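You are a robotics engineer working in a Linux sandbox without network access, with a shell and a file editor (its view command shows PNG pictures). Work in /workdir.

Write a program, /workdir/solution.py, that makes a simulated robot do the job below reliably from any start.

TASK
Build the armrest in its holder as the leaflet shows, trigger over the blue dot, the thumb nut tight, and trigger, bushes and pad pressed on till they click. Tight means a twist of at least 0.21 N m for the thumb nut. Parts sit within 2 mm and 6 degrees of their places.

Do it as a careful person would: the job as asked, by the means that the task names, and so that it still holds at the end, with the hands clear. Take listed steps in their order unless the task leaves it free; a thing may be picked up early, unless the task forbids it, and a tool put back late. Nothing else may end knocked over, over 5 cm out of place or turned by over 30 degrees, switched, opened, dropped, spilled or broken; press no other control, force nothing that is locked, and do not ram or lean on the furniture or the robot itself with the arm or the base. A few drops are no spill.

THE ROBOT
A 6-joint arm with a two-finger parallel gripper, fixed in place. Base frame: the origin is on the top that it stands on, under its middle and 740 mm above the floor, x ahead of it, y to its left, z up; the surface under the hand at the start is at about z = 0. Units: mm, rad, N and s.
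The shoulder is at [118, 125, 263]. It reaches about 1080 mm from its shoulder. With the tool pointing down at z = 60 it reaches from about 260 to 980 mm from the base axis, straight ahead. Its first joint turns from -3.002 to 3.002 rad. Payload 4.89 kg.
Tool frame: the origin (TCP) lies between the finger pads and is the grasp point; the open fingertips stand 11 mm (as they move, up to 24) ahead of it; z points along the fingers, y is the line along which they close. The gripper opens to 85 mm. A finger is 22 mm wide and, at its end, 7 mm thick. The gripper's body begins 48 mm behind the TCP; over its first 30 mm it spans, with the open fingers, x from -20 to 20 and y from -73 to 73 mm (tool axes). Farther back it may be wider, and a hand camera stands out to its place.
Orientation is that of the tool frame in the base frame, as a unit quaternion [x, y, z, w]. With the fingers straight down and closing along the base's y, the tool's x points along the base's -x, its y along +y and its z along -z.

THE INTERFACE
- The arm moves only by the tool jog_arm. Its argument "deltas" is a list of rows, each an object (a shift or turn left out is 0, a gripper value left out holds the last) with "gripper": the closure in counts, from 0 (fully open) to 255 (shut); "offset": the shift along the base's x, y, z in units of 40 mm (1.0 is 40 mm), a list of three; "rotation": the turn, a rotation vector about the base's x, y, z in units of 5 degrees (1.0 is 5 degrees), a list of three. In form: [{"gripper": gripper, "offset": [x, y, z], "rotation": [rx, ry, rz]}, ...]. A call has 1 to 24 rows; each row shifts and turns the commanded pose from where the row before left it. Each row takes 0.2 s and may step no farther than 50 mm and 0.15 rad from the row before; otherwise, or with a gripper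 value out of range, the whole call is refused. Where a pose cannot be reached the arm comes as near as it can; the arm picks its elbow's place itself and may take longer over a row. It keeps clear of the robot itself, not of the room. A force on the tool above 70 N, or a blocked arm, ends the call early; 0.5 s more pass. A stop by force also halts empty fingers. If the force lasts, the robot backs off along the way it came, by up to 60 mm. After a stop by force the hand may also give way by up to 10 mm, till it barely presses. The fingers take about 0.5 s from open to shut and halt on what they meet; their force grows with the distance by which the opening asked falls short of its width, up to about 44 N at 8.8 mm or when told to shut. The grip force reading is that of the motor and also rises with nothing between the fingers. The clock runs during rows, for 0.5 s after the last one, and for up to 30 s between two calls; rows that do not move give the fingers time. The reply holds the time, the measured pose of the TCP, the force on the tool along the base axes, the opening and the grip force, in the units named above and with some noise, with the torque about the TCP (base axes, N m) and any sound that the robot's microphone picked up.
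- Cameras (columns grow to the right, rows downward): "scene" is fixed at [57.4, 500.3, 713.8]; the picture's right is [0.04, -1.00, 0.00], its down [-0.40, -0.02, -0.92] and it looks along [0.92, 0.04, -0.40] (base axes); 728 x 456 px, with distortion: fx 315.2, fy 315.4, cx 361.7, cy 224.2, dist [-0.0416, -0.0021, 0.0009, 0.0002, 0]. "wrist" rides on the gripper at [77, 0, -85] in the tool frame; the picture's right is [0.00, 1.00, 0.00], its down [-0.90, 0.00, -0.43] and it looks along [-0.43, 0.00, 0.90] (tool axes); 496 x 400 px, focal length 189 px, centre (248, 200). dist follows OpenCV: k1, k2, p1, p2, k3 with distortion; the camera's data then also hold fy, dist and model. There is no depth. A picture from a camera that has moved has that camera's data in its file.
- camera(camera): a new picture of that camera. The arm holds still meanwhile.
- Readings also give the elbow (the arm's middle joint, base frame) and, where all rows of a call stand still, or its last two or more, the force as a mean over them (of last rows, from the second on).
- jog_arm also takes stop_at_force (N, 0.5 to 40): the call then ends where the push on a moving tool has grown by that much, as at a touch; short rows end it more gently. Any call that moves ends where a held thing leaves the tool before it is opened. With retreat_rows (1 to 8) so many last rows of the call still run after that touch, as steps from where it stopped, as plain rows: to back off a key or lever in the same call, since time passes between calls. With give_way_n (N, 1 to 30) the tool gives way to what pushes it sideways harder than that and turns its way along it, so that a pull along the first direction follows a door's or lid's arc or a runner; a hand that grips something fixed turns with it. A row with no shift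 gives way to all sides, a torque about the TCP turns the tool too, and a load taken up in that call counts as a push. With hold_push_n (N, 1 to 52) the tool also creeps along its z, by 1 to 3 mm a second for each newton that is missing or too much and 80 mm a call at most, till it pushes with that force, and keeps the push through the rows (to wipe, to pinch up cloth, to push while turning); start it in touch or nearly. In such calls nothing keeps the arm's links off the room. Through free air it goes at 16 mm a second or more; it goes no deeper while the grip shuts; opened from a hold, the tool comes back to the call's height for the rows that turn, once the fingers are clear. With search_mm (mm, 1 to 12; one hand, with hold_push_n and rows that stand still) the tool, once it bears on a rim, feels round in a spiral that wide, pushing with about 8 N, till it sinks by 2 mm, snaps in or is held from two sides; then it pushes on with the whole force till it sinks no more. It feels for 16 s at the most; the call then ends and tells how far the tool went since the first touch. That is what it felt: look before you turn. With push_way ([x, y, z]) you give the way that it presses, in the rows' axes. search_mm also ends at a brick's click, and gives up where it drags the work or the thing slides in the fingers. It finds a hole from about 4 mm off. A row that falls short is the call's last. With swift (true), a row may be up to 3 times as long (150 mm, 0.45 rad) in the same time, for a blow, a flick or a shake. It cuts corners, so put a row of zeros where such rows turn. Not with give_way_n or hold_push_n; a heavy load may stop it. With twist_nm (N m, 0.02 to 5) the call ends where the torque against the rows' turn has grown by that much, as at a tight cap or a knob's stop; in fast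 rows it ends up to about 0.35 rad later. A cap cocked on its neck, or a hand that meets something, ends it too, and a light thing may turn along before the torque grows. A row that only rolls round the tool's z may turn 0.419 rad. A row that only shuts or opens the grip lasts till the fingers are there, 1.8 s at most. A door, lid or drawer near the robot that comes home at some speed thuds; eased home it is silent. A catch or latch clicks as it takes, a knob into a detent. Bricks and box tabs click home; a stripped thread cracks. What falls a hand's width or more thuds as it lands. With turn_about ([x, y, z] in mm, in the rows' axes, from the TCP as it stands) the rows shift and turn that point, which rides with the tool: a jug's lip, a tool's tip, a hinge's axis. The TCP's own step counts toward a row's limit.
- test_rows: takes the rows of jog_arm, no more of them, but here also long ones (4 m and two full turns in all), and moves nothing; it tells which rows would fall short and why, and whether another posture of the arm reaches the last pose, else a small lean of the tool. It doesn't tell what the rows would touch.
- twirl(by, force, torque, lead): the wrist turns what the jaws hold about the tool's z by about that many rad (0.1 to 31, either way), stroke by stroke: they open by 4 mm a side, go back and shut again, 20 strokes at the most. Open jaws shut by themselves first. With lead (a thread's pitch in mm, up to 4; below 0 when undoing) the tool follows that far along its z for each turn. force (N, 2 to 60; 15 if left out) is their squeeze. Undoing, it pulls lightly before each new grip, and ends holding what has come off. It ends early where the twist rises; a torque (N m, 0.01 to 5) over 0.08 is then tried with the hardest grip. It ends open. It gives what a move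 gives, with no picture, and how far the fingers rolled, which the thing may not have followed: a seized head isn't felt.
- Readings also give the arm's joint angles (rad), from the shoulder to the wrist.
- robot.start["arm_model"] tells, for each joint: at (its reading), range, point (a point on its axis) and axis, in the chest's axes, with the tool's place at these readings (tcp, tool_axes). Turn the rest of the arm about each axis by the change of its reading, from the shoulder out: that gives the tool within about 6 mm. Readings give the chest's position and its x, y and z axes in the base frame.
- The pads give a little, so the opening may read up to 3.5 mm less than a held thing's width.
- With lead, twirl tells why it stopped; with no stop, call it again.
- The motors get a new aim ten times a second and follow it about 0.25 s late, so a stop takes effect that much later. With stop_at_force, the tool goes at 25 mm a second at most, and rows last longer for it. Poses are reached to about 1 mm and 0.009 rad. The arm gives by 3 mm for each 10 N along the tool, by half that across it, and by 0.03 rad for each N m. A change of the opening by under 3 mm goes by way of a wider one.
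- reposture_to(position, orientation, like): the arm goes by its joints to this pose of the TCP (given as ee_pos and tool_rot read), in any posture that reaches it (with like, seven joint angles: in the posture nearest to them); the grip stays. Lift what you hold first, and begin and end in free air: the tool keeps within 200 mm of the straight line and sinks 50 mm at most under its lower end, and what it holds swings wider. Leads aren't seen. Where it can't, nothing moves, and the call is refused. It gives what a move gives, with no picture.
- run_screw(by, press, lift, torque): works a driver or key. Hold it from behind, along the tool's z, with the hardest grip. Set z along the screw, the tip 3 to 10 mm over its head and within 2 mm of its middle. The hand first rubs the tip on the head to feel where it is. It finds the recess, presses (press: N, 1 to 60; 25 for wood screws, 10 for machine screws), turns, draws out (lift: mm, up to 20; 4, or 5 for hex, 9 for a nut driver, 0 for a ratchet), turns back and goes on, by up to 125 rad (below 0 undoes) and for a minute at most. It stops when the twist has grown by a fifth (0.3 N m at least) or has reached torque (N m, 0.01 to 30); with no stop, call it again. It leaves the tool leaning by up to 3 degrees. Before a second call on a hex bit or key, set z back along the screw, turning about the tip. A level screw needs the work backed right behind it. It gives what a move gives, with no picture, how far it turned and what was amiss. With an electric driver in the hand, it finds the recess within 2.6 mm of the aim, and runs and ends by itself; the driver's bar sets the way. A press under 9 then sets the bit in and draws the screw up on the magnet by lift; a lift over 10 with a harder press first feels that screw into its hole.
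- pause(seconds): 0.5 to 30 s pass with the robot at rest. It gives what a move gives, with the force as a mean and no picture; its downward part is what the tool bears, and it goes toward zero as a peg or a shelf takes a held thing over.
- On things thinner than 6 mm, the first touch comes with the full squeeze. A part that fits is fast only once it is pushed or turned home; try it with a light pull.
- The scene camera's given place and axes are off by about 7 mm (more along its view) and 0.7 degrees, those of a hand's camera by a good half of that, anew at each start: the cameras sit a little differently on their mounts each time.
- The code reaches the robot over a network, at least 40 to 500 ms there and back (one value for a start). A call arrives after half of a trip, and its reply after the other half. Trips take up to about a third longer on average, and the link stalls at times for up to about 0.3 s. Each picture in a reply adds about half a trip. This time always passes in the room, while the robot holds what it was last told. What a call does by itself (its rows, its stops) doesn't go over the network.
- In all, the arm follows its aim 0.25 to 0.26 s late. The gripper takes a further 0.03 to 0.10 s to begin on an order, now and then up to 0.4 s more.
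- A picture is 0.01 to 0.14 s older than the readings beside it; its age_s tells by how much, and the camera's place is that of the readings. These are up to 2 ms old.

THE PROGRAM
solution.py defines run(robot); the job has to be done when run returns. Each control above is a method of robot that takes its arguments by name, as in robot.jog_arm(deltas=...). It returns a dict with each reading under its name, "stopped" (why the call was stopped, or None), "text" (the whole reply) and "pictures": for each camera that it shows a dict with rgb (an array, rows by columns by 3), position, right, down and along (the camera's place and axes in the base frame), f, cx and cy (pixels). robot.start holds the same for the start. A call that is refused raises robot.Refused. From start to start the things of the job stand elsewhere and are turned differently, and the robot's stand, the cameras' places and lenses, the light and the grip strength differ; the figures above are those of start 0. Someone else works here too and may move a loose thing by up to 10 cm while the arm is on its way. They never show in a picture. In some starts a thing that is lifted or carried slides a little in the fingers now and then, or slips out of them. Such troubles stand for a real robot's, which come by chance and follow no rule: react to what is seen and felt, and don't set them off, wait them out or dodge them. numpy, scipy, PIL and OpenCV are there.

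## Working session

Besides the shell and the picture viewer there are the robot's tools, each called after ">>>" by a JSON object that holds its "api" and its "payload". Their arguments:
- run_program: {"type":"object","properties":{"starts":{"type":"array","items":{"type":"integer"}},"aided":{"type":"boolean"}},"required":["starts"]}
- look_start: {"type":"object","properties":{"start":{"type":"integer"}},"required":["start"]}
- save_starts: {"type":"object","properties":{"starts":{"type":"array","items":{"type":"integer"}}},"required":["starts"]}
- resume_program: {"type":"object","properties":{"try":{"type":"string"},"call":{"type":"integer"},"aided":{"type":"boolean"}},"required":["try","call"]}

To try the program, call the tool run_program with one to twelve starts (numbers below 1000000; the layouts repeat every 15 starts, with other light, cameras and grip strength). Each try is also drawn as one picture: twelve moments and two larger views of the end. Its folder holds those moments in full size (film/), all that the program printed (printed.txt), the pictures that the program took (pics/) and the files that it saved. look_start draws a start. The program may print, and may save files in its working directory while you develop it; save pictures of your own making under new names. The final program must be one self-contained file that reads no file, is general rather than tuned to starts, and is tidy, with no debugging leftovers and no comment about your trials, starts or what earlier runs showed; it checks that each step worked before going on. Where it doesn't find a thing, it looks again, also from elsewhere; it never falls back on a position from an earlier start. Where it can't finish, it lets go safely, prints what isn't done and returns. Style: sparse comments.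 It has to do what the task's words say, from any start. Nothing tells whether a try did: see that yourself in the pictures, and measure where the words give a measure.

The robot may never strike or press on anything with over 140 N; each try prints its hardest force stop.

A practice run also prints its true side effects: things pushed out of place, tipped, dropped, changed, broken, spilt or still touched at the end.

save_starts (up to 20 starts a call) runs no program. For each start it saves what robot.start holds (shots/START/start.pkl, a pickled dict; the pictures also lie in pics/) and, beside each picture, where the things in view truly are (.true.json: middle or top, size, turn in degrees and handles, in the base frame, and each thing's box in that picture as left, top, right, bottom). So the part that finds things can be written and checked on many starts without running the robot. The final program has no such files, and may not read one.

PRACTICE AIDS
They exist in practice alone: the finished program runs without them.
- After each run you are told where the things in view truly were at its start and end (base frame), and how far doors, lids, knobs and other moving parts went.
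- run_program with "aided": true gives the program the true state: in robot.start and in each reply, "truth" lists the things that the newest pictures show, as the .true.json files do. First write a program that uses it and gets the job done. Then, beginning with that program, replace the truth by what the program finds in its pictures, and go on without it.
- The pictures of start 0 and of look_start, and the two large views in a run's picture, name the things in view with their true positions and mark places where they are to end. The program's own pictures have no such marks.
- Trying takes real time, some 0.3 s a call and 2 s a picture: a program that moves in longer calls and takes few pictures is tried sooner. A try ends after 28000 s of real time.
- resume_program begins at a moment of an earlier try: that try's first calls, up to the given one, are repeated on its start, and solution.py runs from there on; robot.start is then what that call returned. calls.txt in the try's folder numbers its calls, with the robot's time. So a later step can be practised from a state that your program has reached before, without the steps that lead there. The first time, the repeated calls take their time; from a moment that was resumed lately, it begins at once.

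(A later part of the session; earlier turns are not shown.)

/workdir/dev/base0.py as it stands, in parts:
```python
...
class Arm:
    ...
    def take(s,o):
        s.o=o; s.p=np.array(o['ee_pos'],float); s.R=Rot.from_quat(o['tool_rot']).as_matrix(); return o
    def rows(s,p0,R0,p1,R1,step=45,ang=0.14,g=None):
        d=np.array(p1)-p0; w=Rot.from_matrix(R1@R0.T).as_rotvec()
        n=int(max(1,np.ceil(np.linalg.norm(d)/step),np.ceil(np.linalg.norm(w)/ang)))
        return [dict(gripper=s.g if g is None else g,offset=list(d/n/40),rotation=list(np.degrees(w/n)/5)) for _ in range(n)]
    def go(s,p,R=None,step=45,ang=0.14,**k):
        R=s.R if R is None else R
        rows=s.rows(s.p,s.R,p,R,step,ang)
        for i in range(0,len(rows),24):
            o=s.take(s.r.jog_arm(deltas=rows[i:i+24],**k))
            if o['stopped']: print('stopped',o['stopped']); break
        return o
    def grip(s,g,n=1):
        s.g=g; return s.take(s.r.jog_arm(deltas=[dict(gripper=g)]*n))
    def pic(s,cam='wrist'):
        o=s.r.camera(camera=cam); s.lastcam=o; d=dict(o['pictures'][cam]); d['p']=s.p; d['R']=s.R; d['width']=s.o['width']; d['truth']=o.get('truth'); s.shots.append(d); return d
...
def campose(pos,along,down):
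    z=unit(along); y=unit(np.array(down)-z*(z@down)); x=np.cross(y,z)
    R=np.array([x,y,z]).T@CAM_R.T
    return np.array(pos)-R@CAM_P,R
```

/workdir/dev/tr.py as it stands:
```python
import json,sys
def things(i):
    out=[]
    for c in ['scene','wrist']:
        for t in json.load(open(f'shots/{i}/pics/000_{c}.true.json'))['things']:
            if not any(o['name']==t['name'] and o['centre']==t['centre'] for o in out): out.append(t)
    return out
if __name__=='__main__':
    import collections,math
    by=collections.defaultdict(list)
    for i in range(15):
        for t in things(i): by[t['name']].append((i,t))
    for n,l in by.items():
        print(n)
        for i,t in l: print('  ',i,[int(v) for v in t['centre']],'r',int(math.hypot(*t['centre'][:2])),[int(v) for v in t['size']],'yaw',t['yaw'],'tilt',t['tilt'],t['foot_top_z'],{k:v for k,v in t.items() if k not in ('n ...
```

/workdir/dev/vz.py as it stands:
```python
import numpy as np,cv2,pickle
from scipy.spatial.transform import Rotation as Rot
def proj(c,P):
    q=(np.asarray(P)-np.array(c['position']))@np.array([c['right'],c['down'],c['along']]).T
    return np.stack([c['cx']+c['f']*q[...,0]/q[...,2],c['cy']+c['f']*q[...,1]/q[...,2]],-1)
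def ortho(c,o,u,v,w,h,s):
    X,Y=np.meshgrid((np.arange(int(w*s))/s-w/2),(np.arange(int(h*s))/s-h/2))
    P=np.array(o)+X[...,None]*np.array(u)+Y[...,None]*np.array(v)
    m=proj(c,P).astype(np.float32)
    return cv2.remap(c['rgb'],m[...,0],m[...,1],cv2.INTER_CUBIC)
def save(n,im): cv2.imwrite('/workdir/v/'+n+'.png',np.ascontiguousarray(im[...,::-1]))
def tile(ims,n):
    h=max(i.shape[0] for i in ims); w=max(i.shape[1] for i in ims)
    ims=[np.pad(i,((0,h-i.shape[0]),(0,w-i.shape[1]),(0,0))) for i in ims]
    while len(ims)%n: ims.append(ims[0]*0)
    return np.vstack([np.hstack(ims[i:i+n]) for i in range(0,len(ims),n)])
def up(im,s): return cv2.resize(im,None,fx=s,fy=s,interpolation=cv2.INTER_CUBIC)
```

View /workdir/v/a.png

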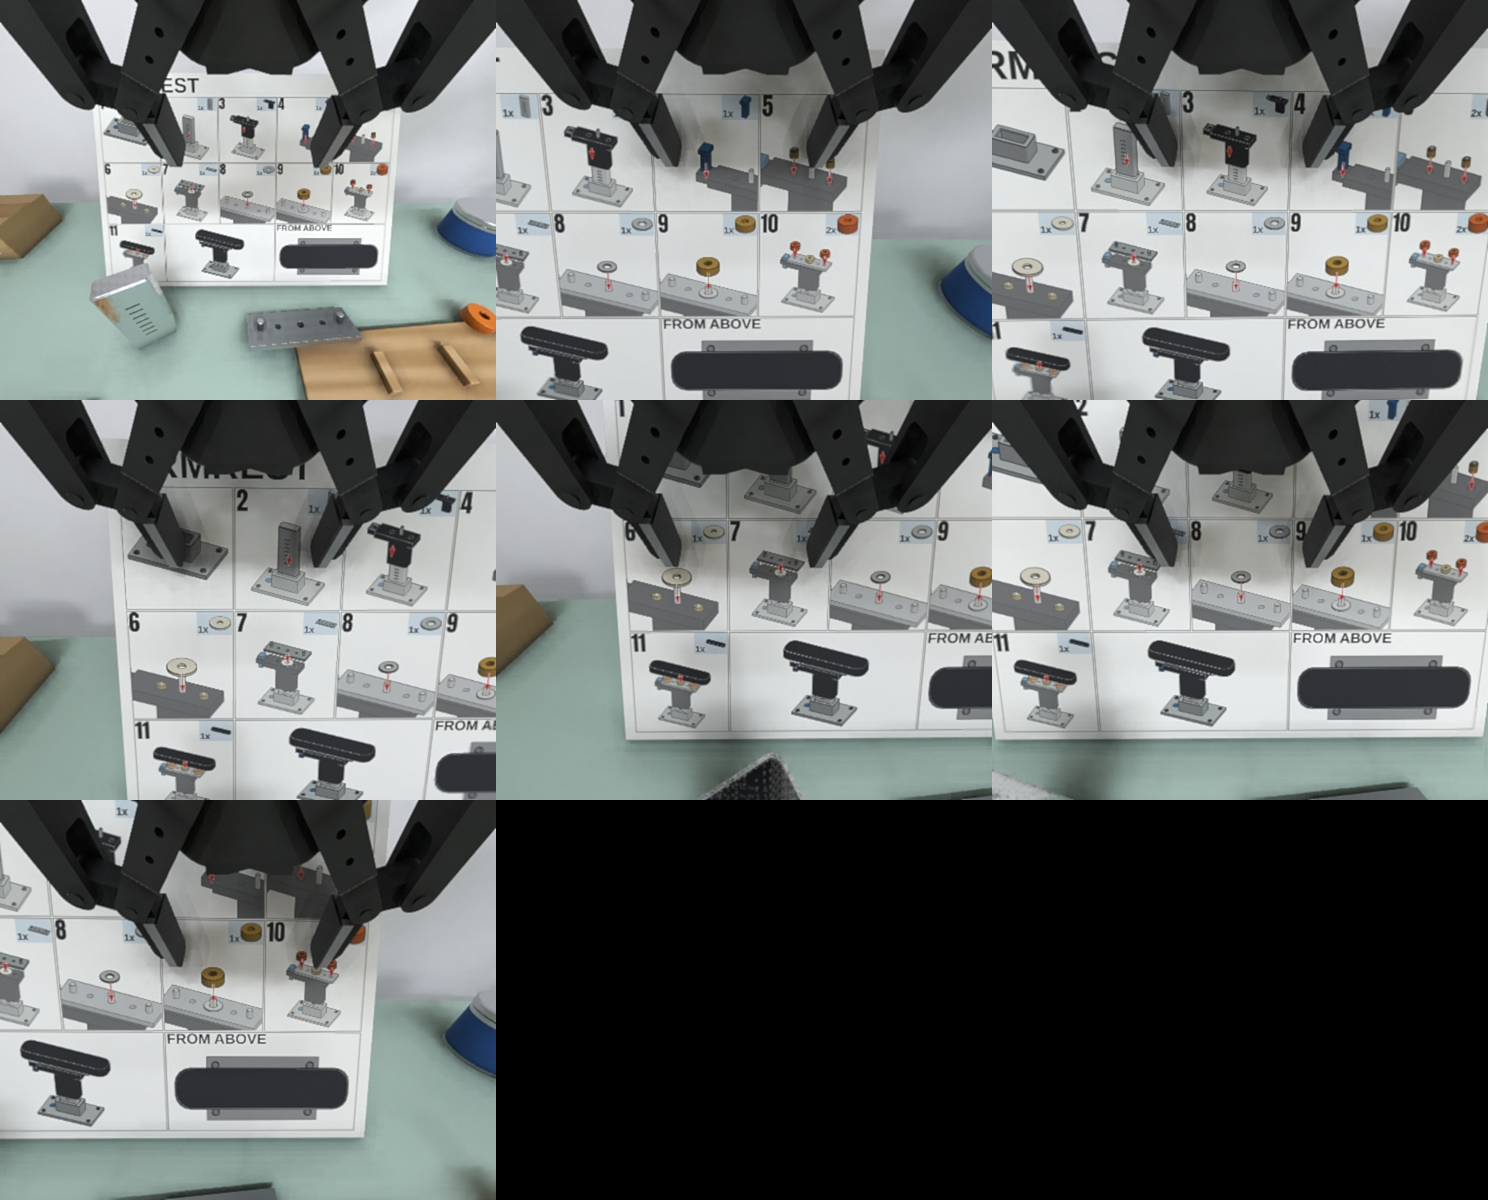

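```bash
cd /workdir; python3 -c "
import sys; sys.path.insert(0,'dev')
from vz import *
S=pickle.load(open('runs/004_start0/shots.pkl','rb'))
I=[s['rgb'][::-1,::-1] for s in S]
save('a',tile([up(I[2][85:215,0:250],6),up(I[1][85:215,130:380],6)],1))
save('b',tile([up(I[3][205:400,125:400],5.5),up(I[5][115:240,250:496],6)],1))
"
```

```text
(no output)
```

View /workdir/v/a.png

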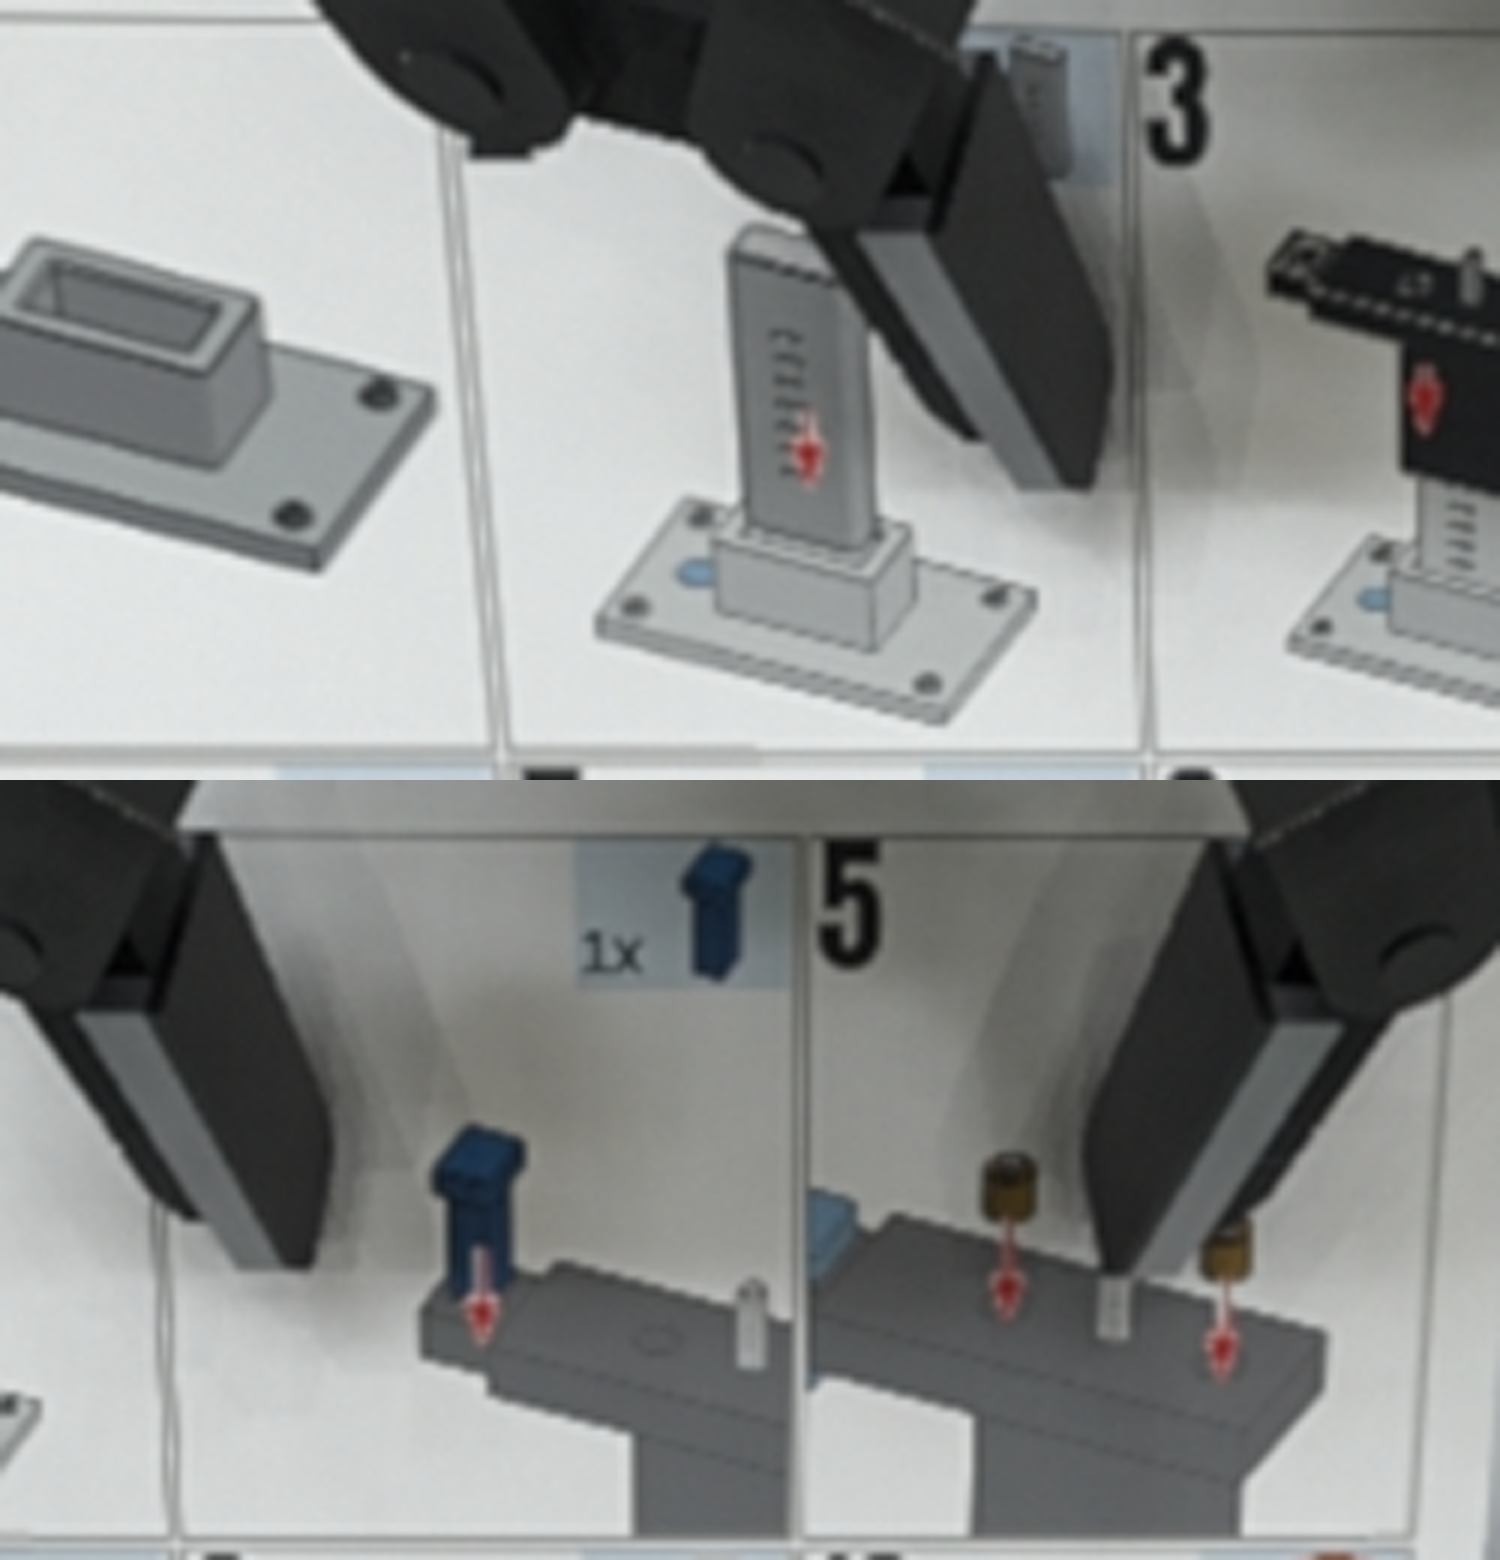

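View /workdir/v/b.png

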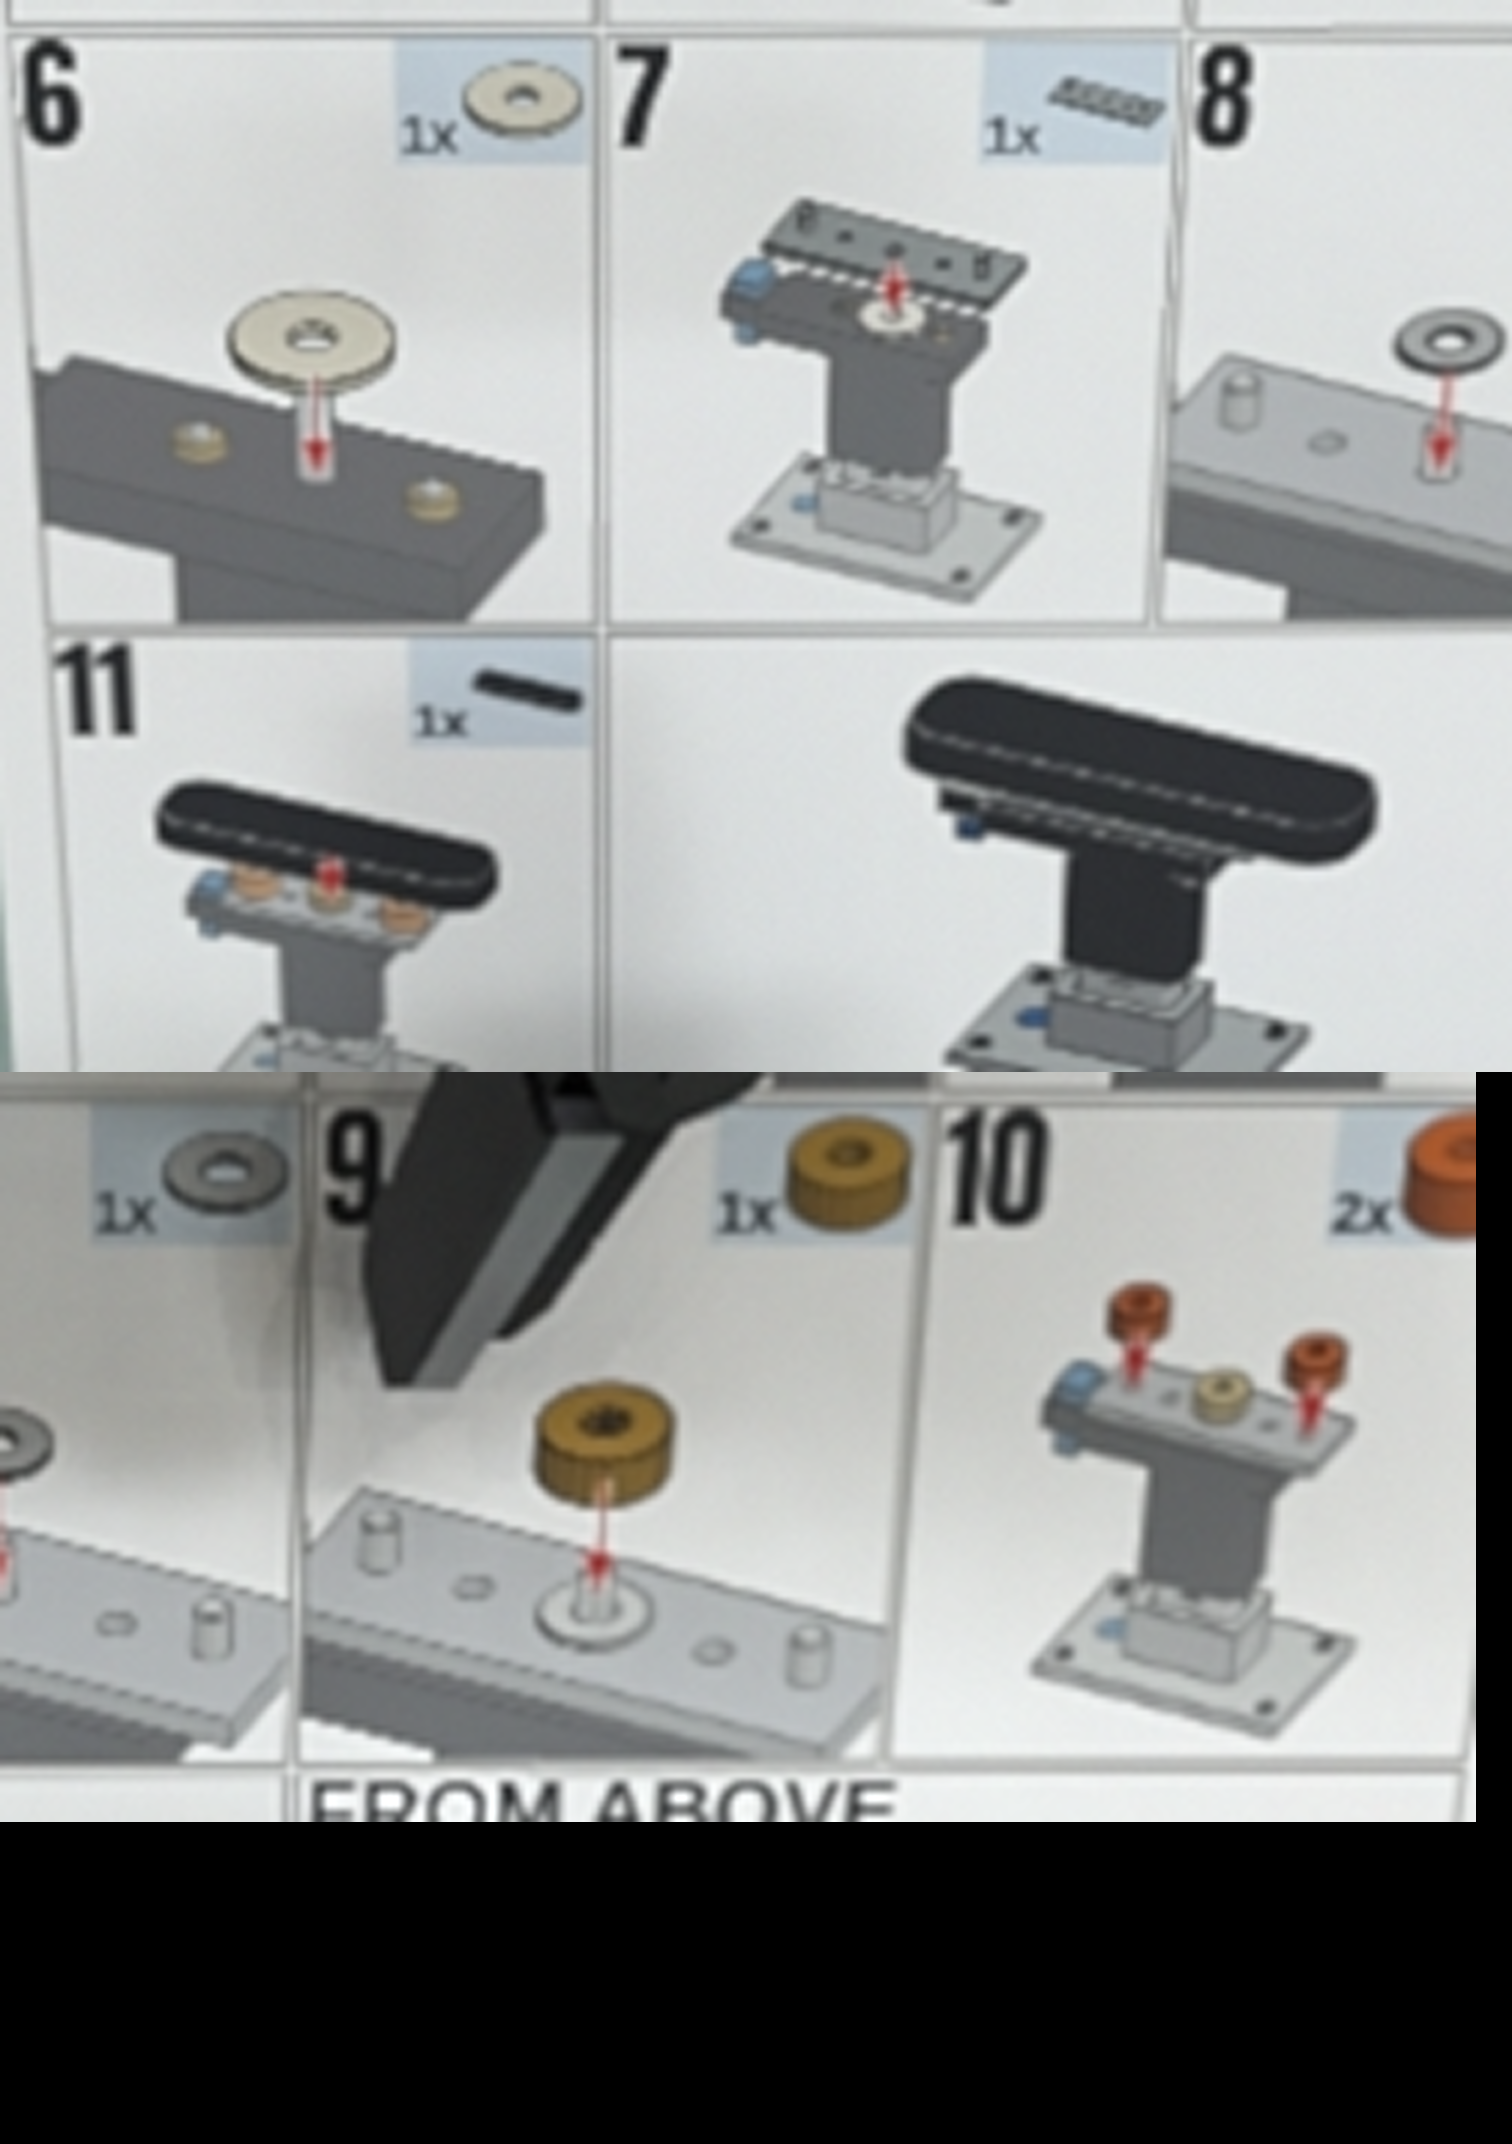

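```bash
cd /workdir
cat >> dev/base0.py <<'E'
def rx(a): return Rot.from_rotvec([a,0,0]).as_matrix()
def ry(a): return Rot.from_rotvec([0,a,0]).as_matrix()
def rz(a): return Rot.from_rotvec([0,0,a]).as_matrix()
R0=np.diag([-1.,1,-1])
def ik(p,R):
    w=np.array(p)-242*R[:,2]-[60,0,263]
    r=np.hypot(w[0],w[1])
    if r<150: return None
    q1=np.arctan2(w[1],w[0])-np.arcsin(134/r)
    M=rz(-q1)@R; z=M[:,2]
    d=np.arcsin(np.clip(-z[1],-1,1)); a=np.arctan2(-z[0],-z[2])
    N=(ry(a)@rx(-d)@R0).T@M; q7=np.arctan2(N[1,0],N[0,0])
    u=np.sqrt(r*r-134**2)-100*np.cos(a); v=w[2]+100*np.sin(a)
    c=(u*u+v*v-425**2-392**2)/(2*425*392)
    if abs(c)>0.995: return None
    q4=np.arccos(c); q2=np.arctan2(u,v)-np.arctan2(392*np.sin(q4),425+392*c)
    return np.array([q1,q2,q4,q2+q4-a,d+np.pi/2,q7])
def fk(q):
    q1,q2,q4,q5,q6,q7=q; a=q2+q4-q5
    R=rz(q1)@ry(a)@rx(np.pi/2-q6)@R0@rz(q7)
    w=np.array([425*np.sin(q2)+392*np.sin(q2+q4)+100*np.cos(a),134,425*np.cos(q2)+392*np.cos(q2+q4)-100*np.sin(a)])
    return rz(q1)@w+[60,0,263]+242*R[:,2],R
def goj(a,p,R):
    q0=ik(a.p,a.R); q1=ik(p,R); rows=[]; P,Q=a.p,a.R
    n=int(np.ceil(max(np.abs(q1-q0).max()/0.12,np.linalg.norm(p-a.p)/35,1)))
    for i in range(1,n+1):
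        P1,Q1=fk(q0+(q1-q0)*i/n); rows+=a.rows(P,Q,P1,Q1); P,Q=P1,Q1
    rows+=[dict(gripper=a.g)]*2
    for i in range(0,len(rows),24):
        o=a.take(a.r.jog_arm(deltas=rows[i:i+24]))
        if o['stopped']: print('stopped',o['stopped']); break
E
cat > dev/e2.py <<'E'
import json,glob
def alltruth(i):
    out=[]
    for c in ['scene','wrist']:
        for t in json.load(open(f'/workdir/shots/{i}/pics/000_{c}.true.json'))['things']:
            if not any(o['name']==t['name'] and o['centre']==t['centre'] for o in out): out.append(t)
    return out
GP=np.array([[x,y,z] for x in(-12,12) for y in(-50,0,50) for z in(12,-25)]+[[x,y,-50] for x in(-25,25) for y in(-75,0,75)]+[[x,y,z] for x in(-45,50,105) for y in(-45,45) for z in (-70,-110)]+[[x,y,z] for x in(-60,60) for y in(-60,60) for z in (-170,-240,-300)])
def clear(p,R,T):
    P=GP@R.T+p
    if P[:,2].min()<35: return False
    for t in T:
        q=(P-t['centre'])@rz(np.radians(t['yaw'])); s=np.array(t['size'])/2
        if t['tilt']>20: s=s*0+s.max()
        if t['name']=='leaflet':
            q=(P-t['centre'])@rz(np.radians(t['yaw']+180))
            if np.any((np.abs(q)<s+30).all(1)&(q[:,1]*.81+q[:,2]*.59<35)): return False
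        elif np.any((np.abs(q)<s+20).all(1)): return False
    return True
def run(robot):
    a=Arm(robot)
    for i in range(15):
        s=pickle.load(open(f'/workdir/shots/{i}/start.pkl','rb'))
        if np.linalg.norm(np.array(s['ee_pos'])-a.p)<3: break
    T=alltruth(i)
    g=lambda n:[np.array(t['centre']) for t in T if t['name']==n]
    tg={7:[(np.array([525,-245,20.]),170)]+[(c,170) for c in g('armrest sleeve')+g('swivel plate')+g('armrest column')+g('soft arm pad')+g('height trigger')+g('thumb nut')+g('steel washer')],
        5:[(c,170) for c in g('armrest sleeve')+g('armrest column')+g('ball plunger')[1:]]+[(np.array([290,-350,20.]),170)]}[i]
    for k,(c,d) in enumerate(tg):
        a.go(np.array([a.p[0],a.p[1],max(a.p[2],220)]))
        first=True
        for el,az in [(85,0),(60,0),(40,45),(50,90),(40,135),(60,180),(40,-135),(50,-90),(40,-45)]:
            e,z=np.radians([el,az]); v=-np.array([np.cos(e)*np.cos(z),np.cos(e)*np.sin(z),np.sin(e)])
            for dd in (d-20,d,d+30,d+60):
                p,R=campose(c-v*dd,v,np.array([-np.cos(z),-np.sin(z),0])*np.sin(e)+np.array([0,0,np.cos(e)]))
                q=ik(p,R)
                if q is not None and abs(q[5])<3 and abs(q[4]-1.57)<1.1 and q[2]<2.7 and clear(p,R,T): break
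            else: continue
            hi=max(p[2],a.p[2],185 if not first else 300)
            if ik([p[0],p[1],hi],R) is None: continue
            a.go(np.array([a.p[0],a.p[1],hi])); goj(a,np.array([p[0],p[1],hi]),R); a.go(p,R); a.grip(0,2); first=False
            s=a.pic(); s['tg']=k; s['c']=c
            print(k,el,az,np.round(a.p-p,1),np.round(np.delete(a.o['joint angles'],2)-q,3))
    a.save()
E
cat dev/base0.py dev/e2.py > solution.py
```

```text
(no output)
```

>>> {"api": "run_program", "payload": {"starts": [7,5]}}

```text
start 7: the program ran to its end; ended at 459 s after 344 calls; force stops 0; side effects: none; picture: runs/005_start7/film.png
truly, at the start (base frame, mm): armrest column middle [819.0, -277.0, 72.0], turned -148.0 degrees; armrest sleeve middle [703.0, -420.0, 56.0], turned 156.0 degrees; ball plunger middle [217.0, -379.0, 20.0], turned -62.0 degrees; ball plunger middle [530.0, -364.0, 8.0], turned 13.0 degrees; glide ring middle [170.0, -260.0, 26.0], turned -180.0 degrees; swivel plate middle [428.0, -398.0, 9.0], turned 108.0 degrees; steel washer middle [350.0, -335.0, 25.0], turned -180.0 degrees; height trigger middle [398.0, -197.0, 22.0], turned 15.0 degrees; thumb nut middle [594.0, -312.0, 6.0], turned 109.0 degrees; pad bush middle [418.0, -256.0, 8.0], turned 164.0 degrees; pad bush middle [314.0, -227.0, 20.0], turned 57.0 degrees; soft arm pad middle [818.0, -118.0, 23.0], turned 46.0 degrees; sleeve board middle [809.0, -265.0, 19.0], turned -177.0 degrees
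truly, at the end (base frame, mm): armrest column middle [819.0, -277.0, 72.0], turned -148.0 degrees; armrest sleeve middle [703.0, -420.0, 56.0], turned 156.0 degrees; ball plunger middle [217.0, -379.0, 20.0], turned -62.0 degrees; ball plunger middle [530.0, -364.0, 8.0], turned 13.0 degrees; glide ring middle [170.0, -260.0, 26.0], turned -180.0 degrees; swivel plate middle [428.0, -398.0, 9.0], turned 108.0 degrees; steel washer middle [350.0, -335.0, 25.0], turned -180.0 degrees; height trigger middle [398.0, -197.0, 22.0], turned 15.0 degrees; thumb nut middle [594.0, -312.0, 6.0], turned 109.0 degrees; pad bush middle [418.0, -256.0, 8.0], turned 164.0 degrees; pad bush middle [314.0, -227.0, 20.0], turned 57.0 degrees; soft arm pad middle [818.0, -118.0, 23.0], turned 46.0 degrees; small parts board middle [260.0, -340.0, 15.0], turned -180.0 degrees; leaflet middle [386.0, -597.0, 133.0], turned -178.0 degrees
.003  0.003 -0.001]
3 40 135 [-1.1 -0.3 -0.1] [-0.    -0.     0.001 -0.005 -0.    -0.001]
3 60 180 [-0.5  0.3 -0.4] [ 0.002 -0.     0.002 -0.     0.006  0.006]
3 40 -135 [ 0.   0.2 -0.7] [ 0.     0.003 -0.005 -0.008 -0.001  0.001]
3 50 -90 [-0.3  0.9 -0.7] [ 0.     0.001  0.001 -0.002  0.002 -0.002]
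4 85 0 [ 2.4  1.5 -1.6] [ 0.002  0.007 -0.003  0.007 -0.     0.001]
4 60 0 [-4.3  0.5 -1. ] [-0.    -0.007  0.02   0.012 -0.001 -0.002]
4 40 45 [-1.7  0.2  1.7] [ 0.001 -0.007  0.008  0.003  0.004  0.003]
4 50 90 [ 0.3  2.9 -3.9] [ 0.004  0.006  0.002  0.005 -0.001  0.001]
4 40 135 [-0.4 -1.6  2.3] [-0.001 -0.003  0.002 -0.001  0.004  0.002]
4 60 180 [-1.5 -0.1 -0.9] [-0.    -0.001  0.004  0.002  0.001  0.001]
4 40 -135 [ 0.9 -1.7 -1.7] [-0.002  0.005 -0.004  0.002 -0.003 -0.003]
4 50 -90 [1.2 1.6 3.7] [ 0.004 -0.003 -0.008 -0.011  0.001 -0.002]
4 40 -45 [-0.3 -1.9 -1.1] [-0.002  0.002 -0.003  0.     0.001 -0.003]
5 85 0 [-1.8  1.  -1.4] [-0.003  0.001  0.004  0.004  0.004 -0.   ]
5 60 0 [-1.9  0.2 -2.1] [-0.005  0.003  0.006  0.01  -0.002 -0.005]
5 40 45 [-0.   1.4 -1.6] [ 0.001  0.002  0.001  0.002 -0.003  0.   ]
5 50 90 [ 0.1  0.8 -1.6] [0.003 0.007 0.    0.008 0.003 0.003]
5 60 180 [ 0.2  1.9 -1. ] [ 0.004  0.002 -0.001 -0.002 -0.     0.005]
5 40 -135 [-0.3  1.4 -0.2] [ 0.001 -0.001  0.003  0.002  0.001 -0.004]
5 50 -90 [ 1.2 -0.4  0.7] [ 0.002 -0.    -0.003 -0.003 -0.    -0.002]
6 85 0 [-1.7  0.7 -0.1] [-0.002 -0.003  0.007  0.004  0.001 -0.004]
6 60 0 [ 0.2  1.5 -0.8] [ 0.002  0.    -0.001 -0.003  0.001  0.001]
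6 40 45 [0.6 1.3 0.9] [ 0.003 -0.003  0.002  0.004  0.004 -0.003]
6 50 90 [ 2.6  2.5 -1.5] [ 0.005  0.004 -0.001  0.004 -0.001  0.003]
6 40 135 [-1.1 -2.5  0.2] [-0.008 -0.001  0.001  0.    -0.009 -0.012]
6 60 180 [ 0.2 -0.8  0.5] [-0.     0.    -0.001  0.001  0.002  0.005]
6 40 -135 [-2.5  0.9  1. ] [-0.003 -0.008  0.011  0.004 -0.003 -0.004]
7 85 0 [-1.   0.7 -3.3] [0.002 0.011 0.004 0.017 0.006 0.002]
7 60 0 [-3.2 -1.1 -1.8] [-0.01   0.002  0.005  0.008 -0.003 -0.008]
7 40 45 [ 0.4 -0.5 -0.8] [ 0.001  0.004 -0.004 -0.004  0.003  0.006]
7 50 90 [-0.8  0.3 -3.7] [-0.001  0.013  0.002  0.014  0.001  0.001]
7 40 135 [ 0.9 -1.2  0.7] [ 0.002 -0.    -0.003 -0.005  0.003  0.004]
7 60 180 [-0.6 -0.8  1.6] [-0.001 -0.005 -0.002 -0.007  0.003 -0.002]
7 40 -135 [ 0.2  0.1 -1.8] [ 0.001  0.005 -0.002  0.     0.003 -0.001]
7 50 -90 [1.  0.3 0.3] [ 0.     0.002 -0.003 -0.004 -0.002  0.003]
7 40 -45 [-0.8 -1.7 -0. ] [-0.003 -0.001  0.001  0.008  0.001 -0.001]

start 5: the program ran to its end; ended at 247 s after 161 calls; force stops 0; side effects: none; picture: runs/005_start5/film.png
truly, at the start (base frame, mm): armrest column middle [480.0, -241.0, 60.0], turned 35.0 degrees; armrest sleeve middle [441.0, -20.0, 68.0], turned 59.0 degrees; ball plunger middle [395.0, -742.0, 20.0], turned 135.0 degrees; ball plunger middle [422.0, -311.0, 8.0], turned 88.0 degrees; glide ring middle [292.0, -727.0, 26.0], turned -85.0 degrees; swivel plate middle [445.0, -492.0, 20.0], turned 95.0 degrees; steel washer middle [351.0, -541.0, 25.0], turned -85.0 degrees; height trigger middle [541.0, -622.0, 22.0], turned 144.0 degrees; thumb nut middle [331.0, -343.0, 14.0], turned 43.0 degrees; pad bush middle [473.0, -723.0, 20.0], turned 173.0 degrees; pad bush middle [202.0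, -500.0, 8.0], turned 123.0 degrees; soft arm pad middle [270.0, -184.0, 27.0], turned 103.0 degrees; leaflet middle [662.0, -314.0, 133.0], turned -92.0 degrees; sleeve board middle [363.0, -100.0, 19.0], turned -90.0 degrees; spares carton middle [680.0, 100.0, 35.0], turned -86.0 degrees
truly, at the end (base frame, mm): armrest column middle [480.0, -241.0, 60.0], turned 35.0 degrees; armrest sleeve middle [441.0, -20.0, 68.0], turned 59.0 degrees; ball plunger middle [395.0, -742.0, 20.0], turned 135.0 degrees; ball plunger middle [422.0, -311.0, 8.0], turned 88.0 degrees; glide ring middle [292.0, -727.0, 26.0], turned -85.0 degrees; swivel plate middle [445.0, -492.0, 20.0], turned 95.0 degrees; steel washer middle [351.0, -541.0, 25.0], turned -85.0 degrees; height trigger middle [541.0, -622.0, 22.0], turned 144.0 degrees; thumb nut middle [331.0, -343.0, 14.0], turned 43.0 degrees; pad bush middle [473.0, -723.0, 20.0], turned 173.0 degrees; pad bush middle [202.0, -500.0, 8.0], turned 123.0 degrees; soft arm pad middle [270.0, -184.0, 27.0], turned 103.0 degrees; sleeve board middle [363.0, -100.0, 19.0], turned -90.0 degrees; small parts board middle [364.0, -630.0, 15.0], turned -85.0 degrees; leaflet middle [662.0, -314.0, 133.0], turned -92.0 degrees
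0 85 0 [-0.7  0.1  0.4] [-0.002 -0.004  0.001 -0.003 -0.003 -0.004]
0 60 0 [-0.1  0.  -0.5] [-0.002  0.001  0.001  0.    -0.003 -0.005]
0 40 45 [ 0.3 -0.6  1.1] [ 0.    -0.001 -0.001 -0.     0.004  0.002]
0 50 90 [-0.6  0.  -0.4] [ 0.    -0.001  0.005  0.004 -0.    -0.003]
0 60 180 [-0.4 -0.4  0.2] [-0.001 -0.002 -0.001 -0.002  0.003  0.   ]
0 40 -135 [0.6 0.1 0.2] [ 0.001  0.003 -0.004 -0.007 -0.003 -0.004]
0 50 -90 [-0.4  0.2  0.1] [ 0.002 -0.    -0.    -0.003  0.003  0.002]
0 40 -45 [-0.6 -0.2 -0. ] [-0.002 -0.001  0.002  0.001 -0.001  0.001]
1 85 0 [-0.4 -0.3  1.4] [ 0.    -0.005 -0.001 -0.001  0.003 -0.003]
1 60 0 [-0.2 -1.1 -0. ] [-0.002  0.002 -0.002 -0.002 -0.001 -0.003]
1 40 45 [-0.3  0.1 -0.1] [ 0.001 -0.     0.004  0.007  0.006  0.007]
1 50 90 [-0.4  0.4  0.5] [-0.002 -0.003 -0.001 -0.009 -0.004  0.004]
1 40 135 [0.3 0.  0.8] [-0.001 -0.006 -0.004 -0.019 -0.004 -0.003]
1 60 180 [-0.2  0.2  0.2] [-0.    -0.001  0.003  0.003 -0.     0.003]
1 40 -135 [0.3 0.5 0.1] [-0.003 -0.     0.004  0.002 -0.007 -0.002]
1 50 -90 [ 0.3 -0.1 -0.4] [ 0.002  0.001 -0.002 -0.     0.003  0.003]
2 85 0 [-0.  -1.2  0.5] [-0.002 -0.    -0.002 -0.004 -0.001  0.002]
2 40 135 [-1.6  0.2 -0.9] [-0.004 -0.     0.001 -0.004  0.001 -0.003]
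2 60 180 [-0.3  0.2 -0. ] [-0.    -0.003  0.004  0.005  0.001  0.001]
2 40 -135 [0.9 0.3 1.8] [-0.001 -0.005  0.001 -0.003 -0.003  0.002]
2 50 -90 [ 0.2  1.1 -0.8] [ 0.003  0.001 -0.    -0.001  0.001 -0.001]
2 40 -45 [-0.2 -0.6 -0.8] [-0.     0.001 -0.001 -0.001  0.001  0.005]
3 85 0 [ 1.1  0.4 -0.1] [ 0.002  0.    -0.001 -0.004 -0.003 -0.003]
3 60 0 [-0.4  0.3 -0.1] [-0.001 -0.    -0.    -0.003  0.    -0.002]
3 40 45 [0.5 1.1 0.7] [ 0.002 -0.003  0.002  0.001 -0.    -0.009]
3 50 90 [-0.7  0.8  0.1] [-0.002 -0.001  0.005  0.008 -0.003 -0.004]
3 60 180 [0.9 1.2 0.7] [ 0.001 -0.002  0.003 -0.    -0.002  0.005]
3 40 -135 [-0.  -0.2  0.5] [ 0.001 -0.001 -0.    -0.002  0.002 -0.   ]
3 50 -90 [-0.3  1.2  0.6] [ 0.    -0.004  0.005  0.003  0.001 -0.002]
3 40 -45 [-0.7  0.2  0.8] [ 0.    -0.001 -0.003 -0.006  0.004  0.002]
```

```bash
cd /workdir; ls -la --time-style=full-iso runs/005_start7 runs/005_start5 | grep -v '^total'; python3 -c "
import sys; sys.path.insert(0,'dev')
from vz import *
S=pickle.load(open('runs/005_start7/shots.pkl','rb'))
save('a',tile([up(s['rgb'][60:320,118:378],1.9) for s in S if s['tg']==0][:8],4))
save('b',tile([up(s['rgb'][60:320,118:378],1.9) for s in S if s['tg']==1][:8],4))
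"
```

```text
runs/005_start5:
drwxr-xr-x 4 agent agent     4096 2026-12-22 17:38:06.373000114 +0000 .
drwxr-xr-x 7 agent agent     4096 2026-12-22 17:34:42.165009285 +0000 ..
-rw-r--r-- 1 agent agent     3008 1970-01-01 00:00:00.000000000 +0000 calls.txt
drwxr-xr-x 2 agent agent     4096 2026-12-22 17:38:06.353000115 +0000 film
-rw-r--r-- 1 agent agent  1326909 1970-01-01 00:00:00.000000000 +0000 film.png
drwxr-xr-x 2 agent agent     4096 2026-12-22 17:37:54.490700046 +0000 pics
-rw-r--r-- 1 agent agent     2066 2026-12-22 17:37:54.493000648 +0000 printed.txt
-rw-r--r-- 1 agent agent 17872770 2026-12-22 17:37:54.521000647 +0000 shots.pkl
-rw-r--r-- 1 agent agent     5657 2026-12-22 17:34:39.558186838 +0000 solution.py

runs/005_start7:
drwxr-xr-x 4 agent agent     4096 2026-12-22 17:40:36.024993394 +0000 .
drwxr-xr-x 7 agent agent     4096 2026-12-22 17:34:42.165009285 +0000 ..
-rw-r--r-- 1 agent agent     6622 1970-01-01 00:00:00.000000000 +0000 calls.txt
drwxr-xr-x 2 agent agent     4096 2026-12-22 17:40:36.008993394 +0000 film
-rw-r--r-- 1 agent agent  1433162 1970-01-01 00:00:00.000000000 +0000 film.png
drwxr-xr-x 2 agent agent     4096 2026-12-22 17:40:20.321168429 +0000 pics
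-rw-r--r-- 1 agent agent     4477 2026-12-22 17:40:20.324994099 +0000 printed.txt
-rw-r--r-- 1 agent agent 38724111 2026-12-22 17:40:20.356994097 +0000 shots.pkl
-rw-r--r-- 1 agent agent     5657 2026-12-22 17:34:42.172220981 +0000 solution.py
```

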